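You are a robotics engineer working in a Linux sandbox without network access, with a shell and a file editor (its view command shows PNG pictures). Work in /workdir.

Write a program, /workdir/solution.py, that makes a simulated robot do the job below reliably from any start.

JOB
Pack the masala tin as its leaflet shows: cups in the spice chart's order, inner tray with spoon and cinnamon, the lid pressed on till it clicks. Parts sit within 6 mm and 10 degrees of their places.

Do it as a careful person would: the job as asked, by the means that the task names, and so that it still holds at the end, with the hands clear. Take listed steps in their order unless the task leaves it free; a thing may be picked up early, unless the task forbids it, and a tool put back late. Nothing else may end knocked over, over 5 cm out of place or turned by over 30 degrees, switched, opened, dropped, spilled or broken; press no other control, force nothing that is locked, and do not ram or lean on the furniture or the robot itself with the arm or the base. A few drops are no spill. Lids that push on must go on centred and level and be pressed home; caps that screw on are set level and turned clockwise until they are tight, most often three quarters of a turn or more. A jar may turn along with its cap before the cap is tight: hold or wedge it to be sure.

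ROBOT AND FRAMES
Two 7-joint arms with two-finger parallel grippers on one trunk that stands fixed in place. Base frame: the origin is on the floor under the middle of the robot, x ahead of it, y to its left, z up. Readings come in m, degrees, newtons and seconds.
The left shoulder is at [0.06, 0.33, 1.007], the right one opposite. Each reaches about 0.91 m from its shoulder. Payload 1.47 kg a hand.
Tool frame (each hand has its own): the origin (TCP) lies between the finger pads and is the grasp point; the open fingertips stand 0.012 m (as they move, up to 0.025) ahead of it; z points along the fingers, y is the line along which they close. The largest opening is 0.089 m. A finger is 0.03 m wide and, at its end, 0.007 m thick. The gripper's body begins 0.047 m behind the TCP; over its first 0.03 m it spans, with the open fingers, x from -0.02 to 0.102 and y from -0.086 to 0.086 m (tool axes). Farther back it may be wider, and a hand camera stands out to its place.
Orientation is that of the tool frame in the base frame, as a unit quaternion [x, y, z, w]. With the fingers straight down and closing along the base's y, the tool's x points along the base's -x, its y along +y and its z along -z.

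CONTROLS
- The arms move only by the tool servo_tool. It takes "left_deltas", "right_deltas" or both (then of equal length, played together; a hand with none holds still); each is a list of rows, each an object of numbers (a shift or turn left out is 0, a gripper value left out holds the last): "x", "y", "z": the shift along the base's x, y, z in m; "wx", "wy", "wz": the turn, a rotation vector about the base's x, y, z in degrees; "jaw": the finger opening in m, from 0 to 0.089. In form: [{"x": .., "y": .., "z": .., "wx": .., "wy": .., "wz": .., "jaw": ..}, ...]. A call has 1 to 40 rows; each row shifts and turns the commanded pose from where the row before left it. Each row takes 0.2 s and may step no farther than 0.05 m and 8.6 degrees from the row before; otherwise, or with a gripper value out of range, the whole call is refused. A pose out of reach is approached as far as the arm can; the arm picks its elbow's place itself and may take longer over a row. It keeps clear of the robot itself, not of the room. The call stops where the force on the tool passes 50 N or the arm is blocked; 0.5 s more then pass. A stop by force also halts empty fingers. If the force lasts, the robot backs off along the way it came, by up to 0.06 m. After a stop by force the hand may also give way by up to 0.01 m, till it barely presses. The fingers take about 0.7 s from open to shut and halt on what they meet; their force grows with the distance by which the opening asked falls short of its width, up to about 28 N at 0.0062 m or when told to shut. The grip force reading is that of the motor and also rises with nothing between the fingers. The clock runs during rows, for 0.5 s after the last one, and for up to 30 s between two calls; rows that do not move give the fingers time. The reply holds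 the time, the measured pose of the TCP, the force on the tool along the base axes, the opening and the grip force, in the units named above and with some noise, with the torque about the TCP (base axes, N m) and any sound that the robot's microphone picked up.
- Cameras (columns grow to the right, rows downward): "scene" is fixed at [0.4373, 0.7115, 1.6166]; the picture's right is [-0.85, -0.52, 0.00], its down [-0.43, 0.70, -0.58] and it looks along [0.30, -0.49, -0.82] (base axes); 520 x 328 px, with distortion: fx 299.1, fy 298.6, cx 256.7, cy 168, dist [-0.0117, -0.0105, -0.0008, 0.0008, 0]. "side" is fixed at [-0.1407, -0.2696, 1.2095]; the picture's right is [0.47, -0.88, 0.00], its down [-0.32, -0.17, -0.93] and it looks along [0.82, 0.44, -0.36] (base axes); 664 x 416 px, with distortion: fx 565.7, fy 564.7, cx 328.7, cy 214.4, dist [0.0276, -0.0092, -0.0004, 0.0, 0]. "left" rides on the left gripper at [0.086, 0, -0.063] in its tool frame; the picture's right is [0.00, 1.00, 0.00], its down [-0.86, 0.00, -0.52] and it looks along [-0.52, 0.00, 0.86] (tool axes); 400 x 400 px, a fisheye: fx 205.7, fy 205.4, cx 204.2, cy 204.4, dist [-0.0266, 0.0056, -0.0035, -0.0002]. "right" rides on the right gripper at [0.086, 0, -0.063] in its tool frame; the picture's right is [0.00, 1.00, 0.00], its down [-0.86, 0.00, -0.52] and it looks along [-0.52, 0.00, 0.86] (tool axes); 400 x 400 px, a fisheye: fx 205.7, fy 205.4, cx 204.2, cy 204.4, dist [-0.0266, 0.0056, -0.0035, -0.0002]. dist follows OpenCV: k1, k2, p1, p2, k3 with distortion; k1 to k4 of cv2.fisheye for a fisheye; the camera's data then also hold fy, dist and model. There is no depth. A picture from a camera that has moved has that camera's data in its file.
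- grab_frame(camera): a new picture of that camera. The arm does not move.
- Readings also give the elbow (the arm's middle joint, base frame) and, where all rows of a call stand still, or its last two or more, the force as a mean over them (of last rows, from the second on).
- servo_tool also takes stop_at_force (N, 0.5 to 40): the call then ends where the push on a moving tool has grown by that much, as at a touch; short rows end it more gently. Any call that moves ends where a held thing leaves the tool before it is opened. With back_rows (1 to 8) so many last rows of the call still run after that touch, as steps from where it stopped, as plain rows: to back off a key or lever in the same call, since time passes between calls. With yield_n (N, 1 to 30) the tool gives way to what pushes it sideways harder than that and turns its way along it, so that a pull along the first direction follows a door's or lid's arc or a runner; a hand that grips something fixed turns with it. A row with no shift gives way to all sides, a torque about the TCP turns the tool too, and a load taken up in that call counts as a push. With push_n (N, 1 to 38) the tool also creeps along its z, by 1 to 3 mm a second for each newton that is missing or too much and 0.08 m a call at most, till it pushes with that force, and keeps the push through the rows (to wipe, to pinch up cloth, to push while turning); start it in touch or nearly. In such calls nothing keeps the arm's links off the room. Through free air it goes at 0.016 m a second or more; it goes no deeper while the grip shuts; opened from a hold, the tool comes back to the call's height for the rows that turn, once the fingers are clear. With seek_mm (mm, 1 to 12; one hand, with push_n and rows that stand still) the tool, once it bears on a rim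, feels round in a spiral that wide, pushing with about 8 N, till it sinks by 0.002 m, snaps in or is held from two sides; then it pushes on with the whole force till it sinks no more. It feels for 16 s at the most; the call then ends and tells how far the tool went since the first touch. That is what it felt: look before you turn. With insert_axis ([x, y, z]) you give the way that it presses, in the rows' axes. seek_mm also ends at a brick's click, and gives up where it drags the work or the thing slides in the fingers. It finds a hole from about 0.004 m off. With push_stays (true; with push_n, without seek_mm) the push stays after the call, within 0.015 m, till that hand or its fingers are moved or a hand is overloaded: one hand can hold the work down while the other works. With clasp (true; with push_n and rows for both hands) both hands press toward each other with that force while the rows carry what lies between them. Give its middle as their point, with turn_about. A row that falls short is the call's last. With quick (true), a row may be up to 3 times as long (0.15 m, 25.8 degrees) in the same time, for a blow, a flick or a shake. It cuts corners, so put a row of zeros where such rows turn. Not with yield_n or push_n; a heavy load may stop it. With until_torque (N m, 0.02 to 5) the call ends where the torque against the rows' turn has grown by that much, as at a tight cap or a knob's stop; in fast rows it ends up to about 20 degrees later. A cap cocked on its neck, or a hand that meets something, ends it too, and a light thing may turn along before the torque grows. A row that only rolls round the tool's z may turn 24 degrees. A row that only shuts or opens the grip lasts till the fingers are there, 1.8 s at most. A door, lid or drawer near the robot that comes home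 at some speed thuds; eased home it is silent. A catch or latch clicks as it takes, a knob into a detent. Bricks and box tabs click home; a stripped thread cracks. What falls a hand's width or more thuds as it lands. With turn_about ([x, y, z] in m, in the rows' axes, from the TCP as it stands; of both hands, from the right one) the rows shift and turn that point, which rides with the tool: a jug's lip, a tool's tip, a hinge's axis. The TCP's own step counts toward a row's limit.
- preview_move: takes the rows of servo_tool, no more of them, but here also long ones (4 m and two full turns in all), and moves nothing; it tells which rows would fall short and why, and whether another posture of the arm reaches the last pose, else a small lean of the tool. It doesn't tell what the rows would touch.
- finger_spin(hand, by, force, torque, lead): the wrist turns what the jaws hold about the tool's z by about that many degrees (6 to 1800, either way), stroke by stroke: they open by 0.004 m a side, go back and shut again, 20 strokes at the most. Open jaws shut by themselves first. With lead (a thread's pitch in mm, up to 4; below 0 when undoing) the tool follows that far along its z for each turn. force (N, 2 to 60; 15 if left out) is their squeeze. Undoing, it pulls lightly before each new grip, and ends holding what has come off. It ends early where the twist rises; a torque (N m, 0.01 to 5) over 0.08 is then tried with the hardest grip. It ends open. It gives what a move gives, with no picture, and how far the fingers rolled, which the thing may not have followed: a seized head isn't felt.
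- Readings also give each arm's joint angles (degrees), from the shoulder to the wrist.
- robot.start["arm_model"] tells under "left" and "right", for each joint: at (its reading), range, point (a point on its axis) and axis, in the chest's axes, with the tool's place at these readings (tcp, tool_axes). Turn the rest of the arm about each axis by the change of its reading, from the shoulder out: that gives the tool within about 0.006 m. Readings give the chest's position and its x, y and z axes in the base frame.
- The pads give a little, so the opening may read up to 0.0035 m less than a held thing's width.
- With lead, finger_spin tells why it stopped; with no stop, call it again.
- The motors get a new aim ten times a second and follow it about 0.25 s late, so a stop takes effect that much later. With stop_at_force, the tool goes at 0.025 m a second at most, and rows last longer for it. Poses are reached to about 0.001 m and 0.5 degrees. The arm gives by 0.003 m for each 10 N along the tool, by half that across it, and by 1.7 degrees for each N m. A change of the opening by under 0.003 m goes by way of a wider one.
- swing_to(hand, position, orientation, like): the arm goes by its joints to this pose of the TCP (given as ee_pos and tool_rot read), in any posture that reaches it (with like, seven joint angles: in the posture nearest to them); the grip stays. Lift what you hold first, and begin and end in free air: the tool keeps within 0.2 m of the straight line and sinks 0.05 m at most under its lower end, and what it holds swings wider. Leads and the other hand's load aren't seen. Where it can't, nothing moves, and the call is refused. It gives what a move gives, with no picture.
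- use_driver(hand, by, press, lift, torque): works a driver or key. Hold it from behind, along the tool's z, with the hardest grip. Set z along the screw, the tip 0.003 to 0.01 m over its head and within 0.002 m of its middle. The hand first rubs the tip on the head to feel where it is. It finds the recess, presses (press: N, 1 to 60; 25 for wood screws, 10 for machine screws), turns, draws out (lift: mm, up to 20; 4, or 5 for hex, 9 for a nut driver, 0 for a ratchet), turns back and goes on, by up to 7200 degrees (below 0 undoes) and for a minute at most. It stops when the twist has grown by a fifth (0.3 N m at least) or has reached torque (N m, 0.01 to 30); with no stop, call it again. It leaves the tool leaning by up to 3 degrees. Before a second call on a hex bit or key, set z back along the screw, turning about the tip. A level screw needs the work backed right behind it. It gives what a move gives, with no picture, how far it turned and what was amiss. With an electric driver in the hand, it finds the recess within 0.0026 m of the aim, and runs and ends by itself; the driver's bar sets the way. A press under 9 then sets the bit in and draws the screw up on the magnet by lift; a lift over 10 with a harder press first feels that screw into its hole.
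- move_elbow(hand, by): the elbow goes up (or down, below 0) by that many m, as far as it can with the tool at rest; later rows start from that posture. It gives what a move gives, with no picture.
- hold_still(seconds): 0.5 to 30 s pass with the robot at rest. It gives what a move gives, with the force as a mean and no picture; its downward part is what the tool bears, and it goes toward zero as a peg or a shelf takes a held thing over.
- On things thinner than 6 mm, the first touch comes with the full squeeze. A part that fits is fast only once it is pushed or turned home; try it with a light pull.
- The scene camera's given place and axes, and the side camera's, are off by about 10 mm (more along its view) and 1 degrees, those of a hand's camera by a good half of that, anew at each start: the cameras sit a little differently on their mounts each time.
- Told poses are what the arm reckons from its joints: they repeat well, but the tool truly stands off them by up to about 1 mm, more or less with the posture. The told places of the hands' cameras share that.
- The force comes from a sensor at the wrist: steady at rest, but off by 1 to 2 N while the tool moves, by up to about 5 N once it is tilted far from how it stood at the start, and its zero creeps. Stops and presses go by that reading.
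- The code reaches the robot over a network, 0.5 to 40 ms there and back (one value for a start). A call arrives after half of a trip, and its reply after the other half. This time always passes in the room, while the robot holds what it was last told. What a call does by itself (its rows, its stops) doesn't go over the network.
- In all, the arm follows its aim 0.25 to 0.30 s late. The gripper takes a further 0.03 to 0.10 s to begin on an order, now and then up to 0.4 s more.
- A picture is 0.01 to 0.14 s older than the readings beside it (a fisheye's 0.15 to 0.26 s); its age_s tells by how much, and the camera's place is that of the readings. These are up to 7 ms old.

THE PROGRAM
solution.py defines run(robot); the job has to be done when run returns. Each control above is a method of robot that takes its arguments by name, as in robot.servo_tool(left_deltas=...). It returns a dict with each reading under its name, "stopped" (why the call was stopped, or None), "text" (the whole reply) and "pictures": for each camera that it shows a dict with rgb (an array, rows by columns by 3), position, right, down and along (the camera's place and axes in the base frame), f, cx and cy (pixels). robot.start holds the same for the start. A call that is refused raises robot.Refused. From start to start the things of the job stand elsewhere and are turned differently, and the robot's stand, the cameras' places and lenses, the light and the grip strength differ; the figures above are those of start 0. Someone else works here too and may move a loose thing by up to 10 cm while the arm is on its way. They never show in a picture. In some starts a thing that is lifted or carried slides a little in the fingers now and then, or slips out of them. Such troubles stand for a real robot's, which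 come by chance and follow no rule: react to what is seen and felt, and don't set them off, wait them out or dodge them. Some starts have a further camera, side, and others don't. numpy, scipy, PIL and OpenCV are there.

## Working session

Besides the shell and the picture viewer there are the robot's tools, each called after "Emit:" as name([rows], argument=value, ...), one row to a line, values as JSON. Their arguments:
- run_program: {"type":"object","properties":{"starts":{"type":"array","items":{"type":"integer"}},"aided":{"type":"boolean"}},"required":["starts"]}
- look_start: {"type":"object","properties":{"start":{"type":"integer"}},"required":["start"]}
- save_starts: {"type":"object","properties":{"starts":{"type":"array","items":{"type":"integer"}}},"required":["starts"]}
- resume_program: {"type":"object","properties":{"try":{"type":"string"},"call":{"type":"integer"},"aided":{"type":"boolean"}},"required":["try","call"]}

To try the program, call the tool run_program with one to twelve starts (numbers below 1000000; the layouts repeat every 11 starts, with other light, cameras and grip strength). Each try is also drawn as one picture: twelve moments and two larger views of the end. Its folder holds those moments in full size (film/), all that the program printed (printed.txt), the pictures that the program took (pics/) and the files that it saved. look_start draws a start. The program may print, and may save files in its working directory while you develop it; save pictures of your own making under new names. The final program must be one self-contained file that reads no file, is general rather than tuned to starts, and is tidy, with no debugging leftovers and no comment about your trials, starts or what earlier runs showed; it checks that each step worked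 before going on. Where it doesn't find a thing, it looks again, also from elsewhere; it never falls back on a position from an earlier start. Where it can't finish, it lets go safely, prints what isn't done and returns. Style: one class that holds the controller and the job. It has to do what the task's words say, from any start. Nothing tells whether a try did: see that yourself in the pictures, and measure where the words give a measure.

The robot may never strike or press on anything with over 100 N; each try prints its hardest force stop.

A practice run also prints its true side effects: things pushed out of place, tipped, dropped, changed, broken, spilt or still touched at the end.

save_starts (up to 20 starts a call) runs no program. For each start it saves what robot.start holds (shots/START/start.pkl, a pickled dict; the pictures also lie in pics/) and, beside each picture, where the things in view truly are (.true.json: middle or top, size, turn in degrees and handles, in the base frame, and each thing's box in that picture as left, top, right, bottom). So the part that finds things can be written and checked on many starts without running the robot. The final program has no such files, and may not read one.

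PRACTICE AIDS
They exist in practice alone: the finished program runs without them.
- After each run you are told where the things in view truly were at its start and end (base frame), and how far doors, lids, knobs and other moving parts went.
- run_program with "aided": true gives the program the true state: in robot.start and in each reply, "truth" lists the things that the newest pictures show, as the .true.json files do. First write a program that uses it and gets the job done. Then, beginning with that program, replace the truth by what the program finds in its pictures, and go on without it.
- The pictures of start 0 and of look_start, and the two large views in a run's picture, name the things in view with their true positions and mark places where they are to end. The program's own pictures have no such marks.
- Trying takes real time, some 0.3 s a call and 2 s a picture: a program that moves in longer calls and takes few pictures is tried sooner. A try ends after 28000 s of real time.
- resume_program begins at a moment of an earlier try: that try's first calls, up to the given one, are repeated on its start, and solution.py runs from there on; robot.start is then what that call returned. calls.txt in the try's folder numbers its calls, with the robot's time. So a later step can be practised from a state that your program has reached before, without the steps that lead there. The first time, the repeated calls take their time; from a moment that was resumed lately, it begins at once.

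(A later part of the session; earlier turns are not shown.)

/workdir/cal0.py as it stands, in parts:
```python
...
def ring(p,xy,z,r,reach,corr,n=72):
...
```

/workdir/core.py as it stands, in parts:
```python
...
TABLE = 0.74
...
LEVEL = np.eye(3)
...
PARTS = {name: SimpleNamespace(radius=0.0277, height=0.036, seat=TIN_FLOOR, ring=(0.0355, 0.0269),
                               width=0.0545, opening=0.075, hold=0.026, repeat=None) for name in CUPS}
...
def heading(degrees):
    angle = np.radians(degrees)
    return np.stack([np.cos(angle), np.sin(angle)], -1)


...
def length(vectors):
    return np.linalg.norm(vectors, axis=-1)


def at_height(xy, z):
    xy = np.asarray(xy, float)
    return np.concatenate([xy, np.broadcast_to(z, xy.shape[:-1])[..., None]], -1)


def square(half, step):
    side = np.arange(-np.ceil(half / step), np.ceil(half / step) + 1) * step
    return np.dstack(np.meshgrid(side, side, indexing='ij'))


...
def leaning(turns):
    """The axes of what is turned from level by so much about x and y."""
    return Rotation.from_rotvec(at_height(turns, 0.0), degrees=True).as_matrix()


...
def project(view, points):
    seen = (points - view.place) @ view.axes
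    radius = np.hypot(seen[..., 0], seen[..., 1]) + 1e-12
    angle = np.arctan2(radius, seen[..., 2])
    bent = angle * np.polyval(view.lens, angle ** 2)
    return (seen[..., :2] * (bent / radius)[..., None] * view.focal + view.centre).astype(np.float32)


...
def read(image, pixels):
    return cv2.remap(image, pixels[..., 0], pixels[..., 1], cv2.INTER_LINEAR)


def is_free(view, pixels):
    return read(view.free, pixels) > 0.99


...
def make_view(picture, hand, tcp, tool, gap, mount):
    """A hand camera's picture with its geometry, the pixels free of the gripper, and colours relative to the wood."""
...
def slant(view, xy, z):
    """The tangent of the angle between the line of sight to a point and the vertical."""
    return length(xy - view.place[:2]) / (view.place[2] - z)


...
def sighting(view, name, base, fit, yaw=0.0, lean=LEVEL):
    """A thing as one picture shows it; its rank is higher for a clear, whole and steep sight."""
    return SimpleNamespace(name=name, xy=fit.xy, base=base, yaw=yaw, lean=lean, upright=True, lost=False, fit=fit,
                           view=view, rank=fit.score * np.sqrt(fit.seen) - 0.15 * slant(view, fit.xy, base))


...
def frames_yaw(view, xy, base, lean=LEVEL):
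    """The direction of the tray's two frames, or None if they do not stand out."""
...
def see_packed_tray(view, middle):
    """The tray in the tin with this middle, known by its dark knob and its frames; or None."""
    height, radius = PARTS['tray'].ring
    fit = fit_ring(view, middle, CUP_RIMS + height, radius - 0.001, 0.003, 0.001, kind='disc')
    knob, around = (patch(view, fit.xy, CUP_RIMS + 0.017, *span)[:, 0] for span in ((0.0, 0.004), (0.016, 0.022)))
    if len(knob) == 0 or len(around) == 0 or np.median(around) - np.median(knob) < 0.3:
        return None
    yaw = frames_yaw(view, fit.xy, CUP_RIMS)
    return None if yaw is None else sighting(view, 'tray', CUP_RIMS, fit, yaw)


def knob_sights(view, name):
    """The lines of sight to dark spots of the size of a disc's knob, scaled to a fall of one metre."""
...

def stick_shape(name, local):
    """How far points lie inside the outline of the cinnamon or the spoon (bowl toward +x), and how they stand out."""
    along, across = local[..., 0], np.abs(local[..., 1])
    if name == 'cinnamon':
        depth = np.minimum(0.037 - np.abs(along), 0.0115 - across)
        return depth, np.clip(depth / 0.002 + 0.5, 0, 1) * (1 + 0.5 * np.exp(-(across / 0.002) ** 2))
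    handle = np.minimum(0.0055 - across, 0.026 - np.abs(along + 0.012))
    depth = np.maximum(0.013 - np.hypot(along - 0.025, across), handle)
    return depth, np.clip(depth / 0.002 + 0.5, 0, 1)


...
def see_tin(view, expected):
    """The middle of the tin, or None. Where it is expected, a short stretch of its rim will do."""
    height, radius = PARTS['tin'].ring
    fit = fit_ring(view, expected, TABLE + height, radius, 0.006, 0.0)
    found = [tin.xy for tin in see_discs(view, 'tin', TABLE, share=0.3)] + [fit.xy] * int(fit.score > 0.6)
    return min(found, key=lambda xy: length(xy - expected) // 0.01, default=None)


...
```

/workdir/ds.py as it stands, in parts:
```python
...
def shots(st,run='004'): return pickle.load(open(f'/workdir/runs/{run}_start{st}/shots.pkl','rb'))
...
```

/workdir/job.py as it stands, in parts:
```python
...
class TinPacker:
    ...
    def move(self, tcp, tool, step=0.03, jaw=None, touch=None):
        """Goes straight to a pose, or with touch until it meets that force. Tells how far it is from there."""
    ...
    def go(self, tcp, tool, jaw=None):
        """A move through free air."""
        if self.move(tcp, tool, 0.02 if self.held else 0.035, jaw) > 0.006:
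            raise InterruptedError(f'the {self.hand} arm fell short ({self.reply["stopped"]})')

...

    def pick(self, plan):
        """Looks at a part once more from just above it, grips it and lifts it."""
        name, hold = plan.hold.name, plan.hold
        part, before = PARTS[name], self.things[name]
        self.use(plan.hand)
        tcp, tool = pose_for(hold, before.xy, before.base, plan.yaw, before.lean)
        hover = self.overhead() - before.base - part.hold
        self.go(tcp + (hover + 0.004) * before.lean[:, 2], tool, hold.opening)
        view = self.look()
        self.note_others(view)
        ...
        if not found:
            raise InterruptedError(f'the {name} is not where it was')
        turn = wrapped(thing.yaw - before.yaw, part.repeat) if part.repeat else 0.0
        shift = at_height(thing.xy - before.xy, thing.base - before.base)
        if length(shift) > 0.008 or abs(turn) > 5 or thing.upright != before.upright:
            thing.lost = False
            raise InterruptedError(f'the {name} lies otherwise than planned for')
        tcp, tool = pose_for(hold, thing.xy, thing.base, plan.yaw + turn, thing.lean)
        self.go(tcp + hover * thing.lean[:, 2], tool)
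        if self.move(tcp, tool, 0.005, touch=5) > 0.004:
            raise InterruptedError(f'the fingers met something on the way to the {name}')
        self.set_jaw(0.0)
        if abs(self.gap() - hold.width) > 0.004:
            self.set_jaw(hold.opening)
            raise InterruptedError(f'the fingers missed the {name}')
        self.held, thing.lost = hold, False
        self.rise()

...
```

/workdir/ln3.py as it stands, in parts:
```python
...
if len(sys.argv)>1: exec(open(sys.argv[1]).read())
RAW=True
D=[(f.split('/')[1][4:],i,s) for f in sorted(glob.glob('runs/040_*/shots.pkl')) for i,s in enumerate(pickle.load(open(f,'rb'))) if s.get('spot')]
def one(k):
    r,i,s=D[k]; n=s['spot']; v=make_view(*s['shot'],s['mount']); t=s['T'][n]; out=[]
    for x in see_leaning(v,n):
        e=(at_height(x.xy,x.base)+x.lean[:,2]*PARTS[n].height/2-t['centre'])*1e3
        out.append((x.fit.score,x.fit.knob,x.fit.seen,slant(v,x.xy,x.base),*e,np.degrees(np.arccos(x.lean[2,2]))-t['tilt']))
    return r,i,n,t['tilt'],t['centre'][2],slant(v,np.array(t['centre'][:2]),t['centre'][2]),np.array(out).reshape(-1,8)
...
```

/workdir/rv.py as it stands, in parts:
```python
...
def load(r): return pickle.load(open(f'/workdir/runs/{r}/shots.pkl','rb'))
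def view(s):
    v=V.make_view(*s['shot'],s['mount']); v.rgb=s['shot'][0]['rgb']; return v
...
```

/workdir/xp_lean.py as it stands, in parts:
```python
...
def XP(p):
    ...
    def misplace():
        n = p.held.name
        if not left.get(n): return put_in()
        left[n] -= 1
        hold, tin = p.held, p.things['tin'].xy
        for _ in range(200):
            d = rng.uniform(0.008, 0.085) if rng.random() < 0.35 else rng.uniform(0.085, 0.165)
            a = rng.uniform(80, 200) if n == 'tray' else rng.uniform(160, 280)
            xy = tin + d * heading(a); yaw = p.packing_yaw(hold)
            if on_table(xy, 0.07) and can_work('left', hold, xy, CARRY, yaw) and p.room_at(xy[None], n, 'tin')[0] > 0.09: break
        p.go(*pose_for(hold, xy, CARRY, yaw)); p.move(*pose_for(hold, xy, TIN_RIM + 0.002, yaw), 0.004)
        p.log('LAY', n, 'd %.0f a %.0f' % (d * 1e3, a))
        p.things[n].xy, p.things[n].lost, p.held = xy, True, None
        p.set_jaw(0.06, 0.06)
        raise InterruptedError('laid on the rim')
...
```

View /workdir/v/a.png

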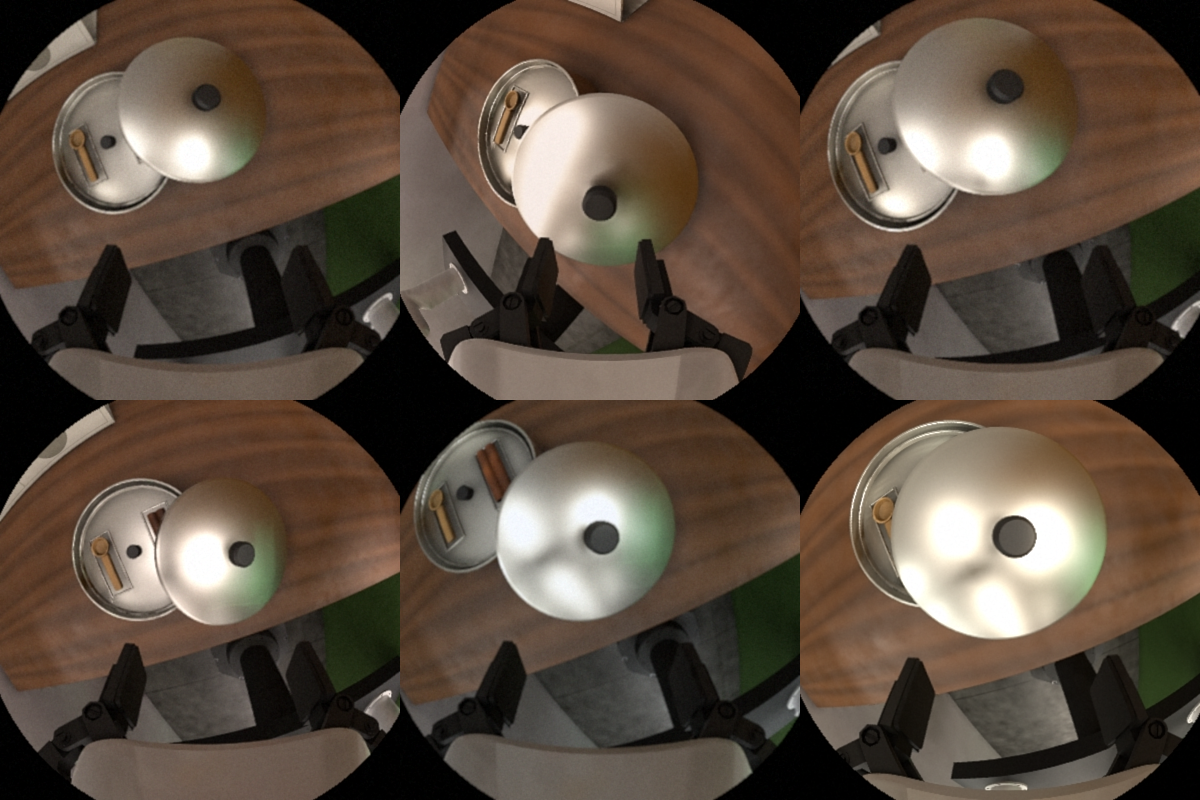

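```bash
cd /workdir && cat > ov1.py <<'EOF'
def edge_steps(view, name, poses, width):
    part, normals = PARTS[name], at_height(heading(np.arange(0, 360, 6)), 0.0)
    outward = np.r_[normals, -normals[::4]]
    edges = np.r_[normals * part.ring[1] + [0, 0, part.ring[0]], normals[::4] * part.width / 2 + [0, 0, part.height]]
    points = np.r_[edges - width * outward, edges + width * outward] @ leaning(poses[:, 3:]).transpose(0, 2, 1)
    pixels = project(view, poses[:, None, :3] / 1000 + points)
    steel, other = np.split(np.where(is_free(view, pixels)[..., None], read(view.colour, pixels), np.nan), 2, axis=1)
    step = steel - other
    size = length(step * W)
    size[:, 60:] = step[:, 60:, 0]
    return np.tanh(size / TS)
W, TS = np.float32([1, 3, 3]), 0.3
EOF
sed -i 's/^RAW=True/RAW=True/' ln3.py; time python ln3.py ov1.py
```

```text
tray 43 score pct [0.86 0.87 0.92 0.96] knob [0.62 0.71 0.87 0.95] err mean [ 0.86 -1.05 -0.08 -1.05] sd [1.43 1.4  1.5  2.89] miss []
   wrong & best (score,knob,err) [(0.99, 1.0, 10.0), (0.95, 1.0, 12.0), (0.8, 0.35, 443.0), (0.51, 0.66, 387.0), (0.49, 0.45, 568.0), (0.47, 0.59, 470.0), (0.46, 0.48, 461.0), (0.42, 0.57, 510.0)]
lid 75 score pct [0.61 0.7  0.79 0.83] knob [0.21 0.47 0.67 0.87] err mean [ 0.53  0.93 -1.31 -1.59] sd [1.62 1.73 1.25 1.34] miss []
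   wrong & best (score,knob,err) [(0.59, 0.32, 118.0), (0.55, 0.6, 22.0), (0.55, 0.34, 126.0)]
real	2m42.827s
user	4m46.891s
sys	0m27.807s
```

```bash
cd /workdir && cat > ln4.py <<'EOF'
import pickle,numpy as np
np.set_printoptions(precision=2,suppress=True,linewidth=200)
R=pickle.load(open('ln3.pkl','rb'))
for r,i,n,tilt,z,sl,o in R:
    o=o[(o[:,2]>0.7)&(o[:,3]<0.8)]
    if len(o)==0: continue
    rank=o[:,0]*np.sqrt(o[:,2])-0.15*o[:,3]
    b=o[rank.argmax()]
    e=np.linalg.norm(b[4:7])
    if (e>5 and b[0]>0.55) or (e<5 and b[0]<0.72): print(r,i,n,'tilt',tilt,'z',z,'sl %.2f'%sl,b)
EOF
python ln4.py
```

```text
start0 54 lid tilt 24 z 0.795 sl 0.14 [ 0.71  0.67  1.    0.06 -1.34  5.38  1.14 -2.84]
start0 57 lid tilt 24 z 0.795 sl 0.52 [ 0.7   0.4   1.    0.43 -1.11  2.46  0.27 -0.5 ]
start0 58 lid tilt 24 z 0.795 sl 0.71 [  0.55   0.34   0.93   0.49  -0.36 125.27 -18.13  -3.92]
start0 61 lid tilt 24 z 0.795 sl 0.07 [ 0.77  0.72  1.    0.01 -1.65  5.19 -1.4  -2.94]
start0 62 lid tilt 24 z 0.795 sl 0.18 [ 0.72  0.72  1.    0.16 -2.14  4.84 -1.61 -3.27]
start0 64 lid tilt 24 z 0.795 sl 0.51 [ 0.7   0.4   1.    0.42 -1.12  2.04 -0.43 -0.7 ]
start0 65 lid tilt 24 z 0.795 sl 0.71 [  0.59   0.32   0.93   0.48  -1.88 118.33  -6.61 -11.66]
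start0 68 lid tilt 24 z 0.795 sl 0.07 [ 0.76  0.7   1.    0.01 -1.38  5.1  -0.87 -3.18]
start0 71 lid tilt 24 z 0.795 sl 0.52 [ 0.68  0.37  1.    0.43 -2.16  2.63  0.91 -0.07]
start0 74 lid tilt 24 z 0.795 sl 0.19 [ 0.72  0.7   1.    0.16 -2.02  4.58 -1.18 -3.25]
start0 76 lid tilt 24 z 0.795 sl 0.51 [ 0.61  0.21  1.    0.42  0.13  5.86  2.74 -1.53]
start0 77 lid tilt 24 z 0.795 sl 0.71 [  0.55   0.6    0.84   0.5    2.05   9.58 -20.15   6.64]
start2 49 tray tilt 0 z 0.789 sl 0.61 [ 0.95  1.    0.88  0.56  7.83 -0.08  9.88  8.35]
start5 8 tray tilt 0 z 0.749 sl 1.92 [   0.8     0.35    1.      0.44  -33.5  -441.94   19.31    5.63]
start6 41 tray tilt 27 z 0.787 sl 0.21 [ 0.86  0.7   1.    0.16  1.91 -4.19 -4.35 -5.81]
start6 71 lid tilt 24 z 0.795 sl 0.23 [ 0.71  0.49  1.    0.18  0.93  0.13 -0.17 -1.2 ]
start9 36 tray tilt 8 z 0.801 sl 0.03 [ 0.99  1.    1.    0.04  0.77 -1.99  9.97 -7.38]
```

```bash
cd /workdir && cp core.py core_v7.py && cp job.py job_v7.py && python - <<'EOF'
s=open('core.py').read()
a=s.index('def edge_steps('); b=s.index('def stick_shape(')
new='''def edge_steps(view, name, poses, width):
    """The contrast across a disc's edge and across its knob's, point by point, for poses of foot (mm) and lean.

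    The tray is paler than what is round it; the lid mirrors the room, so on it any change of colour counts.
    """
    part, normals = PARTS[name], at_height(heading(np.arange(0, 360, 6)), 0.0)
    outward = np.r_[normals, -normals[::4]]
    edges = np.r_[normals * part.ring[1] + [0, 0, part.ring[0]], normals[::4] * part.width / 2 + [0, 0, part.height]]
    points = np.r_[edges - width * outward, edges + width * outward] @ leaning(poses[:, 3:]).transpose(0, 2, 1)
    pixels = project(view, poses[:, None, :3] / 1000 + points)
    steel, other = np.split(np.where(is_free(view, pixels)[..., None], read(view.colour, pixels), np.nan), 2, axis=1)
    edge, knob = np.split((steel - other) / 0.3, [len(normals)], axis=1)
    return np.tanh(length(edge * (1, 3, 3)) if name == 'lid' else edge @ (1.2, -2.3, -1.3)), np.tanh(knob[..., 0])


def fit_leaning(view, name, sight, level):
    """The pose of a disc with its knob on this line of sight, near this level, at which its edges show best."""
    def unlikeness(poses, width):
        return -np.nan_to_num(np.hstack(edge_steps(view, name, np.atleast_2d(poses), width))).mean(1).squeeze()

    leans = square(44, 4).reshape(-1, 2)
    leans = leans[length(leans) < 46]
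    knobs = view.place + np.outer(view.place[2] - level - np.arange(-0.015, 0.015, 0.003), sight)
    feet = knobs[:, None] - 0.7 * PARTS[name].height * leaning(leans)[:, :, 2]
    poses = np.c_[1000 * feet.reshape(-1, 3), np.tile(leans, (len(knobs), 1))]
    pose = poses[unlikeness(poses, 0.005).argmin()]
    for width in (0.004, 0.0015):
        pose = minimize(unlikeness, pose, args=width, method='Nelder-Mead',
                        options={'initial_simplex': pose + 3 * np.eye(6, 5, -1), 'xatol': 0.1, 'fatol': 1e-3}).x
    edge, knob = edge_steps(view, name, pose[None], 0.0015)
    steps = np.c_[edge, knob]
    seen = np.isfinite(steps).mean()
    return SimpleNamespace(xy=pose[:2] / 1000, base=pose[2] / 1000, lean=leaning(pose[3:]), seen=seen,
                           score=np.nansum(steps) / steps.size / max(seen, 0.2), knob=np.nan_to_num(knob).mean())


def see_leaning(view, name):
    """Sightings of the tray or the lid lying askew, as it does on the tin's rim: a dark knob with an edge round it."""
    found = []
    for sight, level in itertools.product(knob_sights(view, name), TABLE + np.array([0.03, 0.06, 0.09])):
        fit = fit_leaning(view, name, sight, level)
        if fit.score > 0.63 and fit.seen > 0.7 and fit.knob > 0.3 and slant(view, fit.xy, fit.base) < 0.8:
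            yaw = frames_yaw(view, fit.xy, fit.base, fit.lean) if name == 'tray' else 0.0
            if yaw is not None:
                found.append(sighting(view, name, fit.base, fit, yaw, fit.lean))
    return found


'''
open('core.py','w').write(s[:a]+new+s[b:])
t=open('ln3.py').read()
t=t.replace("for x in see_leaning(v,n):","for x in [fit_leaning(v,n,a,b) for a in knob_sights(v,n) for b in TABLE+np.array([0.03,0.06,0.09])]:").replace('x.fit.','x.')
open('ln3.py','w').write(t)
EOF
time python ln3.py; python ln4.py
```

```text
tray 43 score pct [0.72 0.81 0.95 0.97] knob [0.6  0.63 0.88 0.95] err mean [ 0.63 -0.83 -0.58 -0.56] sd [1.34 1.27 1.09 3.14] miss []
   wrong & best (score,knob,err) [(1.0, 1.0, 10.0), (0.76, 0.07, 446.0), (0.75, 0.91, 7.0), (0.34, 0.5, 578.0), (0.33, 0.59, 381.0), (0.32, 0.61, 524.0), (0.32, 0.52, 482.0), (0.3, 0.71, 559.0)]
lid 75 score pct [0.61 0.7  0.79 0.83] knob [0.21 0.47 0.67 0.87] err mean [ 0.52  0.93 -1.3  -1.58] sd [1.62 1.73 1.26 1.34] miss []
   wrong & best (score,knob,err) [(0.59, 0.32, 118.0), (0.55, 0.6, 22.0), (0.55, 0.34, 126.0)]
start0 54 lid tilt 24 z 0.795 sl 0.14 [ 0.71  0.67  1.    0.06 -1.34  5.38  1.14 -2.84]
start0 57 lid tilt 24 z 0.795 sl 0.52 [ 0.7   0.4   1.    0.43 -1.11  2.46  0.27 -0.5 ]
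start0 58 lid tilt 24 z 0.795 sl 0.71 [  0.55   0.34   0.93   0.49  -0.36 125.27 -18.13  -3.92]
start0 61 lid tilt 24 z 0.795 sl 0.07 [ 0.77  0.72  1.    0.01 -1.65  5.19 -1.4  -2.94]
start0 62 lid tilt 24 z 0.795 sl 0.18 [ 0.72  0.72  1.    0.16 -2.14  4.84 -1.61 -3.27]
start0 64 lid tilt 24 z 0.795 sl 0.51 [ 0.7   0.4   1.    0.42 -1.12  2.04 -0.43 -0.7 ]
start0 65 lid tilt 24 z 0.795 sl 0.71 [  0.59   0.32   0.93   0.48  -1.88 118.33  -6.61 -11.66]
start0 68 lid tilt 24 z 0.795 sl 0.07 [ 0.76  0.7   1.    0.01 -1.38  5.1  -0.87 -3.18]
start0 71 lid tilt 24 z 0.795 sl 0.52 [ 0.68  0.37  1.    0.43 -2.16  2.63  0.91 -0.07]
start0 74 lid tilt 24 z 0.795 sl 0.19 [ 0.72  0.7   1.    0.16 -2.02  4.58 -1.18 -3.25]
start0 76 lid tilt 24 z 0.795 sl 0.51 [ 0.61  0.21  1.    0.42  0.13  5.86  2.74 -1.53]
start0 77 lid tilt 24 z 0.795 sl 0.71 [  0.55   0.6    0.84   0.5    2.05   9.58 -20.15   6.64]
start2 49 tray tilt 0 z 0.789 sl 0.61 [ 0.75  0.91  0.87  0.54  6.3   1.51  4.42 11.71]
start5 8 tray tilt 0 z 0.749 sl 1.92 [   0.76    0.07    1.      0.46  -31.62 -445.2    23.25    3.46]
start6 47 tray tilt 0 z 0.811 sl 0.64 [ 0.8   0.72  0.87  0.59 -0.38 -0.08 -6.86  7.36]
start6 71 lid tilt 24 z 0.795 sl 0.23 [ 0.71  0.49  1.    0.18  0.93  0.13 -0.17 -1.2 ]
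start9 36 tray tilt 8 z 0.801 sl 0.03 [ 1.    1.    1.    0.04  0.37 -1.93 10.02 -7.87]
real	2m28.584s
user	4m20.154s
sys	0m30.446s
```

```bash
cd /workdir && grep -n -A14 'LAY tray' runs/040_start9/log.txt | cut -c1-220 | head -70
```

```text
28:[167 t329] LAY tray d 82 a 153
29-[168 t331] !! laid on the rim
30-[168 t331] SEARCH tray
31-[170 t332]   ~moved tray [0.733, 0.359, 0.749] -> [0.659, 0.189, 0.811] yaw -90.0 -89.0 tilt 0
32-[170 t332]   spot tray #33 true tilt 0 L err [-0.6 -0.9 -0.5] tilt 2 score 0.99
33-[170 t332] PICK tray left yaw 1 tilt 0 room 5  [0.658, 0.188]
34-[172 t336]   spot tray #34 true tilt 0 L err [ 0.  -0.7  0.6] tilt 1 score 0.91
35-[176 t346] PUTDOWN
36-[178 t348]   stop row 22 (left hand): F was asked; the commanded pose now lies /22  [0.6201, 0.3205, 0.7706] [0.0, 0.8, 1.1] gap 0.0177 foot 0.7400
37-[180 t357] PICK tray left yaw 0 tilt 0 room 39  [0.62, 0.32]
38:[189 t373] LAY tray d 8 a 88
39-[190 t375] !! laid on the rim
40-[190 t375] SEARCH tray
41-[194 t379]   ~moved tray [0.619, 0.321, 0.749] -> [0.731, 0.154, 0.801] yaw -90.0 -91.0 tilt 8
42-[194 t379]   spot tray #36 true tilt 8 flat err [ -1.2  -1.  -11.5] tilt 0 score 0.54
43-[194 t379] PICK cinnamon right yaw 5 tilt 0 room 17  [0.722, -0.296]
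44-[202 t395] PUTDOWN
45-[204 t399]   stop row 21 (right hand): F was asked; the commanded pose now lie /22  [0.62, -0.0003, 0.7667] [0.5, -0.1, 0.7] gap 0.0237 foot 0.7402
46-[206 t408] PICK cinnamon left yaw 0 tilt 2 room 21  [0.62, -0.0]
47-[209 t414]   ~moved cinnamon [0.721, -0.296, 0.746] -> [0.62, 0.0, 0.746] yaw -85.0 -90.0 tilt 0
48-[217 t429]   stop row 16 (left hand): F was asked; the commanded pose now lies /21  [0.7291, 0.1102, 0.8186] [-0.4, 0.9, 0.5] gap 0.0237 foot 0.7915
49-[217 t433] !! the cinnamon does not go in
50-[217 t433] PUTDOWN
51-[220 t437]   stop row 21 (left hand): F was asked; the commanded pose now lies /22  [0.6194, 0.0198, 0.7681] [-0.2, 0.9, 0.9] gap 0.0232 foot 0.7410
52-[224 t447] PICK cinnamon left yaw 0 tilt 2 room 14  [0.62, 0.02]
```

```bash
cd /workdir && grep -h -B6 -A3 'met something' runs/040_start*/log.txt | cut -c1-200 | head -60
```

```text
[196 t392] SEARCH tray
[198 t394]   ~moved tray [0.618, 0.32, 0.749] -> [0.709, 0.164, 0.811] yaw -90.0 -88.0 tilt 0
[198 t394]   spot tray #37 true tilt 0 L err [ 0.3 -1.2  1. ] tilt 2 score 1.00
[198 t394] PICK tray left yaw 2 tilt 0 room 1000  [0.709, 0.163]
[200 t398]   spot tray #38 true tilt 0 L err [ 2.  -0.7 -0.7] tilt 4 score 0.98
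[202 t401]   stop row 14 (left hand): F was asked; the commanded pose now lies /14  [0.7143, 0.1624, 0.8359] [-0.1, 0.0, 2.3] gap 0.0363 
[202 t405] !! the fingers met something on the way to the tray
[202 t405] SEARCH tray
[205 t408]   spot tray #39 true tilt 0 L err [-0.8 -1.3  1. ] tilt 2 score 1.00
[205 t408] PICK tray left yaw 2 tilt 0 room 1000  [0.709, 0.163]
--
[192 t390] SEARCH tray
[194 t391]   ~moved tray [0.62, 0.32, 0.749] -> [0.627, 0.252, 0.785] yaw -90.0 -90.0 tilt 26
[194 t391]   spot tray #36 true tilt 26 L err [-0.7 -0.8 -0.6] tilt 25 score 0.91
[194 t391] PICK tray left yaw 3 tilt 0 room 27  [0.629, 0.248]
[196 t395]   spot tray #37 true tilt 26 L err [ 0.8 -2.7 -1. ] tilt 24 score 0.96
[198 t399]   stop row 19 (left hand): F was asked; the commanded pose now lies /20  [0.6222, 0.257, 0.8073] [-0.3, -0.2, 1.5] gap 0.0363 
[198 t403] !! the fingers met something on the way to the tray
[198 t403] SEARCH tray
[201 t407]   spot tray #38 true tilt 26 L err [ 0.8 -3.1 -1.8] tilt 22 score 0.98
[201 t407] PICK tray left yaw 4 tilt 0 room 24  [0.63, 0.246]
--
[255 t520] SEARCH tray
[257 t522]   ~moved tray [0.617, 0.321, 0.749] -> [0.602, 0.141, 0.811] yaw -90.0 -89.0 tilt 0
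[257 t522]   spot tray #46 true tilt 0 L err [ 0.3  0.5 -0. ] tilt 3 score 0.98
[257 t522] PICK tray left yaw 2 tilt 0 room 6  [0.602, 0.142]
[259 t526]   spot tray #47 true tilt 0 L err [ 0.4 -0.2 -7.4] tilt 8 score 0.80
[261 t530]   stop row 12 (left hand): F was asked; the commanded pose now lies /14  [0.6072, 0.1383, 0.8363] [-0.8, 0.7, 1.5] gap 0.0356 
[261 t533] !! the fingers met something on the way to the tray
[261 t533] SEARCH tray
[264 t536]   spot tray #48 true tilt 0 L err [-1.5 -0.1 -0.1] tilt 0 score 0.99
[264 t536] PICK tray left yaw 2 tilt 0 room 6  [0.6, 0.141]
--
[202 t400] SEARCH tray
[204 t402]   ~moved tray [0.619, 0.281, 0.749] -> [0.702, 0.208, 0.811] yaw -90.0 -90.0 tilt 0
[204 t402]   spot tray #42 true tilt 0 L err [-1.1  0.3 -0.8] tilt 0 score 1.00
[204 t402] PICK tray left yaw 0 tilt 0 room 5  [0.701, 0.208]
[206 t406]   spot tray #43 true tilt 0 L err [ 1.8  0.1 -7.7] tilt 8 score 0.69
[208 t409]   stop row 13 (left hand): F was asked; the commanded pose now lies /15  [0.7039, 0.2135, 0.8342] [-0.7, 1.0, 1.4] gap 0.036 
[208 t413] !! the fingers met something on the way to the tray
[208 t413] SEARCH tray
[211 t416]   spot tray #44 true tilt 25 L err [ 3.  -1.7 -0.7] tilt 21 score 0.83
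[211 t416] PICK tray left yaw 0 tilt 0 room 31  [0.657, 0.241]
```

```bash
cd /workdir && sed -n 52,100p runs/040_start9/log.txt | cut -c1-220; python - <<'EOF'
import pickle,numpy as np
from PIL import Image
S=pickle.load(open('runs/040_start9/shots.pkl','rb'))
ims=[S[36]['shot'][0]['rgb']]
S2=pickle.load(open('runs/040_start6/shots.pkl','rb'))
ims+= [S2[47]['shot'][0]['rgb'],S2[46]['shot'][0]['rgb']]
Image.fromarray(np.hstack(ims).astype(np.uint8)).resize((1800,600),Image.LANCZOS).save('v/a.png')
EOF
```

```text
[224 t447] PICK cinnamon left yaw 0 tilt 2 room 14  [0.62, 0.02]
[235 t464]   stop row 19 (left hand): F was asked; the commanded pose now lies /21  [0.73, 0.1087, 0.8124] [0.0, 0.9, 1.3] gap 0.0237 foot 0.7853
[239 t473] CHECK cinnamon #43  s0.98 [-0.3 -2. ] yaw -1 true [-0.5 -0.8] 0.789 0 -1.0 tinerr [-1.6 -1.1]
[239 t473] PICK spoon right yaw 12 tilt 0 room 10  [0.754, -0.228]
[248 t492] PUTDOWN
[250 t496]   stop row 21 (right hand): F was asked; the commanded pose now lie /22  [0.6148, 0.0001, 0.7665] [0.3, 0.0, 0.5] gap 0.012 foot 0.7400
[252 t504] PICK spoon left yaw 0 tilt 0 room 21  [0.62, 0.0]
[255 t511]   ~moved spoon [0.752, -0.228, 0.745] -> [0.62, 0.0, 0.745] yaw -79.0 -90.0 tilt 0
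[263 t526]   stop row 19 (left hand): F was asked; the commanded pose now lies /20  [0.727, 0.1941, 0.8098] [-0.2, 0.9, 1.3] gap 0.012 foot 0.7833
[268 t536] CHECK spoon #47  s0.93 [ 1.2 -1.3] yaw 0 true [ 0.  -1.1] 0.788 0 -1.0 tinerr [-0.9 -1.1]
[268 t536] PICK lid left yaw -30 tilt 30 room 60  [0.784, -0.085]
[277 t556] LAY lid d 104 a 170
[278 t558] !! laid on the rim
[278 t558] SEARCH lid
[280 t560]   ~moved lid [0.783, -0.085, 0.759] -> [0.611, 0.172, 0.796] yaw -96.0 -83.0 tilt 24
[280 t560]   spot lid #49 true tilt 24 L err [-0.5 -0.4 -3.4] tilt 25 score 0.83
[280 t560] PICK lid left yaw -16 tilt 0 room 20  [0.618, 0.17]
[282 t563]   spot lid #50 true tilt 24 L err [ 2.  -0.8 -3.9] tilt 21 score 0.88
[287 t575] PUTDOWN
[291 t586] PICK lid left yaw 1 tilt 0 room 60  [0.62, 0.34]
[293 t587]   ~moved lid [0.611, 0.172, 0.796] -> [0.618, 0.34, 0.759] yaw -83.0 -64.0 tilt 0
[299 t600] LAY lid d 88 a 166
[300 t602] !! laid on the rim
[300 t602] SEARCH lid
[302 t604]   ~moved lid [0.618, 0.34, 0.759] -> [0.609, 0.181, 0.794] yaw -64.0 -82.0 tilt 23
[302 t604]   spot lid #52 true tilt 23 L err [-1.3 -1.  -3.1] tilt 23 score 0.80
[302 t604] PICK lid left yaw -15 tilt 0 room 26  [0.615, 0.179]
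[304 t607]   spot lid #53 true tilt 23 L err [-1.1 -1.  -3.5] tilt 23 score 0.86
[310 t620] PUTDOWN
[314 t631] PICK lid left yaw 1 tilt 0 room 61  [0.62, 0.341]
[316 t632]   ~moved lid [0.609, 0.181, 0.794] -> [0.622, 0.341, 0.759] yaw -82.0 -64.0 tilt 0
[322 t646] LAY lid d 134 a 212
[323 t648] !! laid on the rim
[323 t648] SEARCH lid
[325 t650]   ~moved lid [0.622, 0.341, 0.759] -> [0.622, 0.085, 0.794] yaw -64.0 -79.0 tilt 23
[325 t650]   spot lid #55 true tilt 23 L err [-1.1  0.6 -4. ] tilt 22 score 0.87
[325 t650] PICK lid left yaw -23 tilt 0 room 7  [0.627, 0.089]
[327 t654]   spot lid #56 true tilt 23 L err [ 1.5 -0.3 -2.6] tilt 21 score 0.91
[331 t665] PUTDOWN
[335 t675] PICK lid left yaw -32 tilt 0 room 46  [0.621, -0.019]
[337 t676]   ~moved lid [0.622, 0.085, 0.794] -> [0.619, -0.018, 0.759] yaw -79.0 -89.0 tilt 0
[344 t690] LAY lid d 86 a 243
[345 t692] !! laid on the rim
[345 t692] SEARCH lid
[348 t695]   ~moved lid [0.619, -0.018, 0.759] -> [0.679, 0.053, 0.799] yaw -89.0 -67.0 tilt 27
[348 t695]   spot lid #58 true tilt 27 NOT SEEN
[350 t699]   spot lid #59 true tilt 27 L err [ 1.4 -0.1 -5.7] tilt 27 score 0.66
[350 t699] PICK lid right yaw 32 tilt 0 room 6  [0.684, 0.061]
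[353 t708]   spot lid #60 true tilt 27 L err [ 0.8  1.9 -2.6] tilt 26 score 0.69
```

View /workdir/v/a.png

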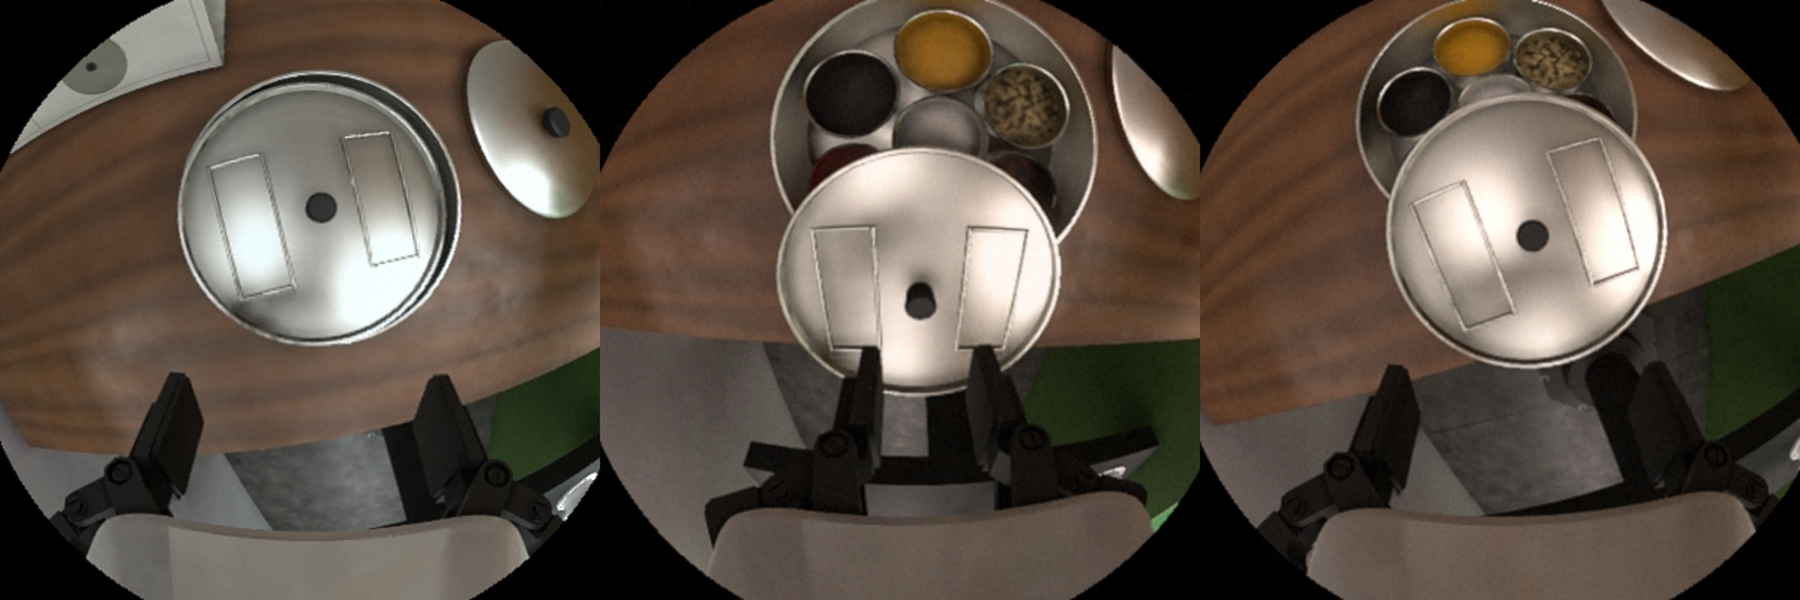

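```bash
cd /workdir && cat > pt.py <<'EOF'
import pickle,glob,numpy as np,multiprocessing as mp
exec(open('core.py').read()); cv2.setNumThreads(1)
def one(f):
    out=[]
    try: S=pickle.load(open(f,'rb'))
    except Exception: return out
    for i,s in enumerate(S):
        T=s.get('T') or {}
        if 'tray' not in T or 'tin' not in T or s.get('held') or 'inspect' not in s.get('where',[]): continue
        t=T['tray']; tin=np.array(T['tin']['centre'][:2])
        if length(np.array(t['centre'][:2])-tin)>0.02: continue
        if 'lid' in T and length(np.array(T['lid']['centre'][:2])-tin)<0.17: continue
        v=make_view(*s['shot'],s['mount']); m=see_tin(v,tin)
        if m is None: continue
        x=see_packed_tray(v,m)
        out.append((f.split('/')[1],i,t['tilt'],t['centre'][2],-1 if x is None else round(x.fit.score,2)))
    return out
if __name__=='__main__':
    F=sorted(glob.glob('runs/*/shots.pkl')); print(len(F))
    R=sum(mp.Pool(2).map(one,F),[])
    ok=[r for r in R if r[2]<2 and r[3]<0.791]
    print(len(ok),np.percentile([r[4] for r in ok],[0,1,5,25,50])); print(sorted(ok,key=lambda r:r[4])[:10]); print([r for r in R if r not in ok])
EOF
time python pt.py
```

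```text
64multiprocessing.pool.RemoteTraceback: 
"""
Traceback (most recent call last):
  File "/workdir/pt.py", line 8, in one
    T=s.get('T') or {}
      ^^^^^
AttributeError: 'tuple' object has no attribute 'get'
"""

The above exception was the direct cause of the following exception:

Traceback (most recent call last):
  File "/workdir/pt.py", line 20, in <module>
    R=sum(mp.Pool(2).map(one,F),[])
          ~~~~~~~~~~~~~~^^^^^^^
AttributeError: 'tuple' object has no attribute 'get'

real	0m26.410s
user	0m46.437s
sys	0m3.550s
```

```bash
cd /workdir && sed -i "s/        T=s.get('T') or {}/        T=(s.get('T') if isinstance(s,dict) else 0) or {}/" pt.py && time python pt.py
```

```text
64
105 [0.83   0.8404 0.87   0.92   0.95  ]
[('040_start9', 43, 0, 0.789, np.float64(0.83)), ('040_start2', 59, 0, 0.789, np.float64(0.84)), ('018_start28', 50, 0, 0.789, np.float64(0.85)), ('008_start2', 45, 0, 0.789, np.float64(0.87)), ('014_start8', 42, 0, 0.789, np.float64(0.87)), ('021_start24', 46, 0, 0.789, np.float64(0.87)), ('040_start9', 40, 0, 0.789, np.float64(0.87)), ('014_start5', 52, 0, 0.789, np.float64(0.88)), ('018_start26', 44, 0, 0.789, np.float64(0.88)), ('021_start23', 51, 0, 0.789, np.float64(0.88))]
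[]
real	0m23.441s
user	0m42.763s
sys	0m2.708s
```

```bash
cd /workdir && python - <<'EOF'
s=open('core.py').read()
old="""    if len(knob) == 0 or len(around) == 0 or np.median(around) - np.median(knob) < 0.3:
        return None
"""
new="""    if fit.score < 0.7 or len(knob) == 0 or len(around) == 0 or np.median(around) - np.median(knob) < 0.3:
        return None
"""
assert old in s
s=s.replace(old,new).replace('"""The tray in the tin with this middle, known by its dark knob and its frames; or None."""','"""The tray lying level in the tin with this middle, known by its edge, dark knob and frames; or None."""')
open('core.py','w').write(s)
j=open('job.py').read()
old="""        self.go(tcp + hover * thing.lean[:, 2], tool)
        if self.move(tcp, tool, 0.005, touch=5) > 0.004:
            raise InterruptedError(f'the fingers met something on the way to the {name}')
"""
new="""        self.go(tcp + hover * thing.lean[:, 2], tool)
        if thing.lean is not LEVEL:
            tcp = self.feel_for_disc(tcp, tool, thing.lean[:, 2])
        if self.move(tcp, tool, 0.005, touch=5) > 0.004:
            raise InterruptedError(f'the fingers met something on the way to the {name}')
"""
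assert old in j
j=j.replace(old,new)
old="""    def pick(self, plan):
"""
new='''    def feel_for_disc(self, tcp, tool, axis):
        """A picture tells only roughly how high a leaning disc lies: touches it beside its knob to get the grip."""
        if self.move(tcp - 0.015 * axis, tool, 0.003, touch=4) > 0.024:
            raise InterruptedError('the fingers met something above the leaning disc')
        tcp = self.pose()[0] + 0.003 * axis
        self.move(tcp, tool)
        return tcp

    def pick(self, plan):
'''
j=j.replace(old,new)
open('job.py','w').write(j)
EOF
grep -n "def feel_for_disc" -A32 job.py
```

```text
362:    def feel_for_disc(self, tcp, tool, axis):
363-        """A picture tells only roughly how high a leaning disc lies: touches it beside its knob to get the grip."""
364-        if self.move(tcp - 0.015 * axis, tool, 0.003, touch=4) > 0.024:
365-            raise InterruptedError('the fingers met something above the leaning disc')
366-        tcp = self.pose()[0] + 0.003 * axis
367-        self.move(tcp, tool)
368-        return tcp
369-
370-    def pick(self, plan):
371-        """Looks at a part once more from just above it, grips it and lifts it."""
372-        name, hold = plan.hold.name, plan.hold
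373-        part, before = PARTS[name], self.things[name]
374-        self.use(plan.hand)
375-        tcp, tool = pose_for(hold, before.xy, before.base, plan.yaw, before.lean)
376-        hover = self.overhead() - before.base - part.hold
377-        self.go(tcp + (hover + 0.004) * before.lean[:, 2], tool, hold.opening)
378-        view = self.look()
379-        self.note_others(view)
380-        found = self.spot(view, name)
381-        thing = self.things[name]
382-        thing.lost = True
383-        if not found:
384-            raise InterruptedError(f'the {name} is not where it was')
385-        turn = wrapped(thing.yaw - before.yaw, part.repeat) if part.repeat else 0.0
386-        shift = at_height(thing.xy - before.xy, thing.base - before.base)
387-        if length(shift) > 0.008 or abs(turn) > 5 or thing.upright != before.upright:
388-            thing.lost = False
389-            raise InterruptedError(f'the {name} lies otherwise than planned for')
390-        tcp, tool = pose_for(hold, thing.xy, thing.base, plan.yaw + turn, thing.lean)
391-        self.go(tcp + hover * thing.lean[:, 2], tool)
392-        if thing.lean is not LEVEL:
393-            tcp = self.feel_for_disc(tcp, tool, thing.lean[:, 2])
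394-        if self.move(tcp, tool, 0.005, touch=5) > 0.004:
```

```bash
cd /workdir && python - <<'EOF'
j=open('job.py').read()
a=j.index('    def feel_for_disc('); b=j.index('    def pick(self, plan):')
new='''    def reach_down(self, tcp, tool, lean):
        """Lowers the open fingers to a grip; tells if they get there. A leaning disc's height is found by touch."""
        if lean is LEVEL:
            return self.move(tcp, tool, 0.005, touch=5) < 0.004
        short = self.move(tcp - 0.015 * lean[:, 2], tool, 0.003, touch=4)
        self.move(self.pose()[0] + 0.003 * lean[:, 2], tool)
        return short < 0.024

'''
j=j[:a]+new+j[b:]
old="""        if thing.lean is not LEVEL:
            tcp = self.feel_for_disc(tcp, tool, thing.lean[:, 2])
        if self.move(tcp, tool, 0.005, touch=5) > 0.004:
"""
assert old in j
j=j.replace(old,"        if not self.reach_down(tcp, tool, thing.lean):\n")
open('job.py','w').write(j)
x=open('xp_lean.py').read()
old="d = rng.uniform(0.008, 0.085) if rng.random() < 0.35 else rng.uniform(0.085, 0.165)"
assert old in x
x=x.replace(old,"d = rng.uniform(*[(0.005, 0.02), (0.02, 0.085), (0.085, 0.165)][rng.choice(3, p=[0.35, 0.2, 0.45] if n == 'tray' else [0.2, 0.15, 0.65])])")
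open('xp_lean.py','w').write(x)
EOF
cat core.py job.py | awk 'length>120' ; cat core.py job.py dbg.py xp_lean.py | sed 's/> 20/> 30/' > solution.py; python -c "import solution"; grep -n '> 30' solution.py
```

```text
1240:            if moves[name] > 30:
```

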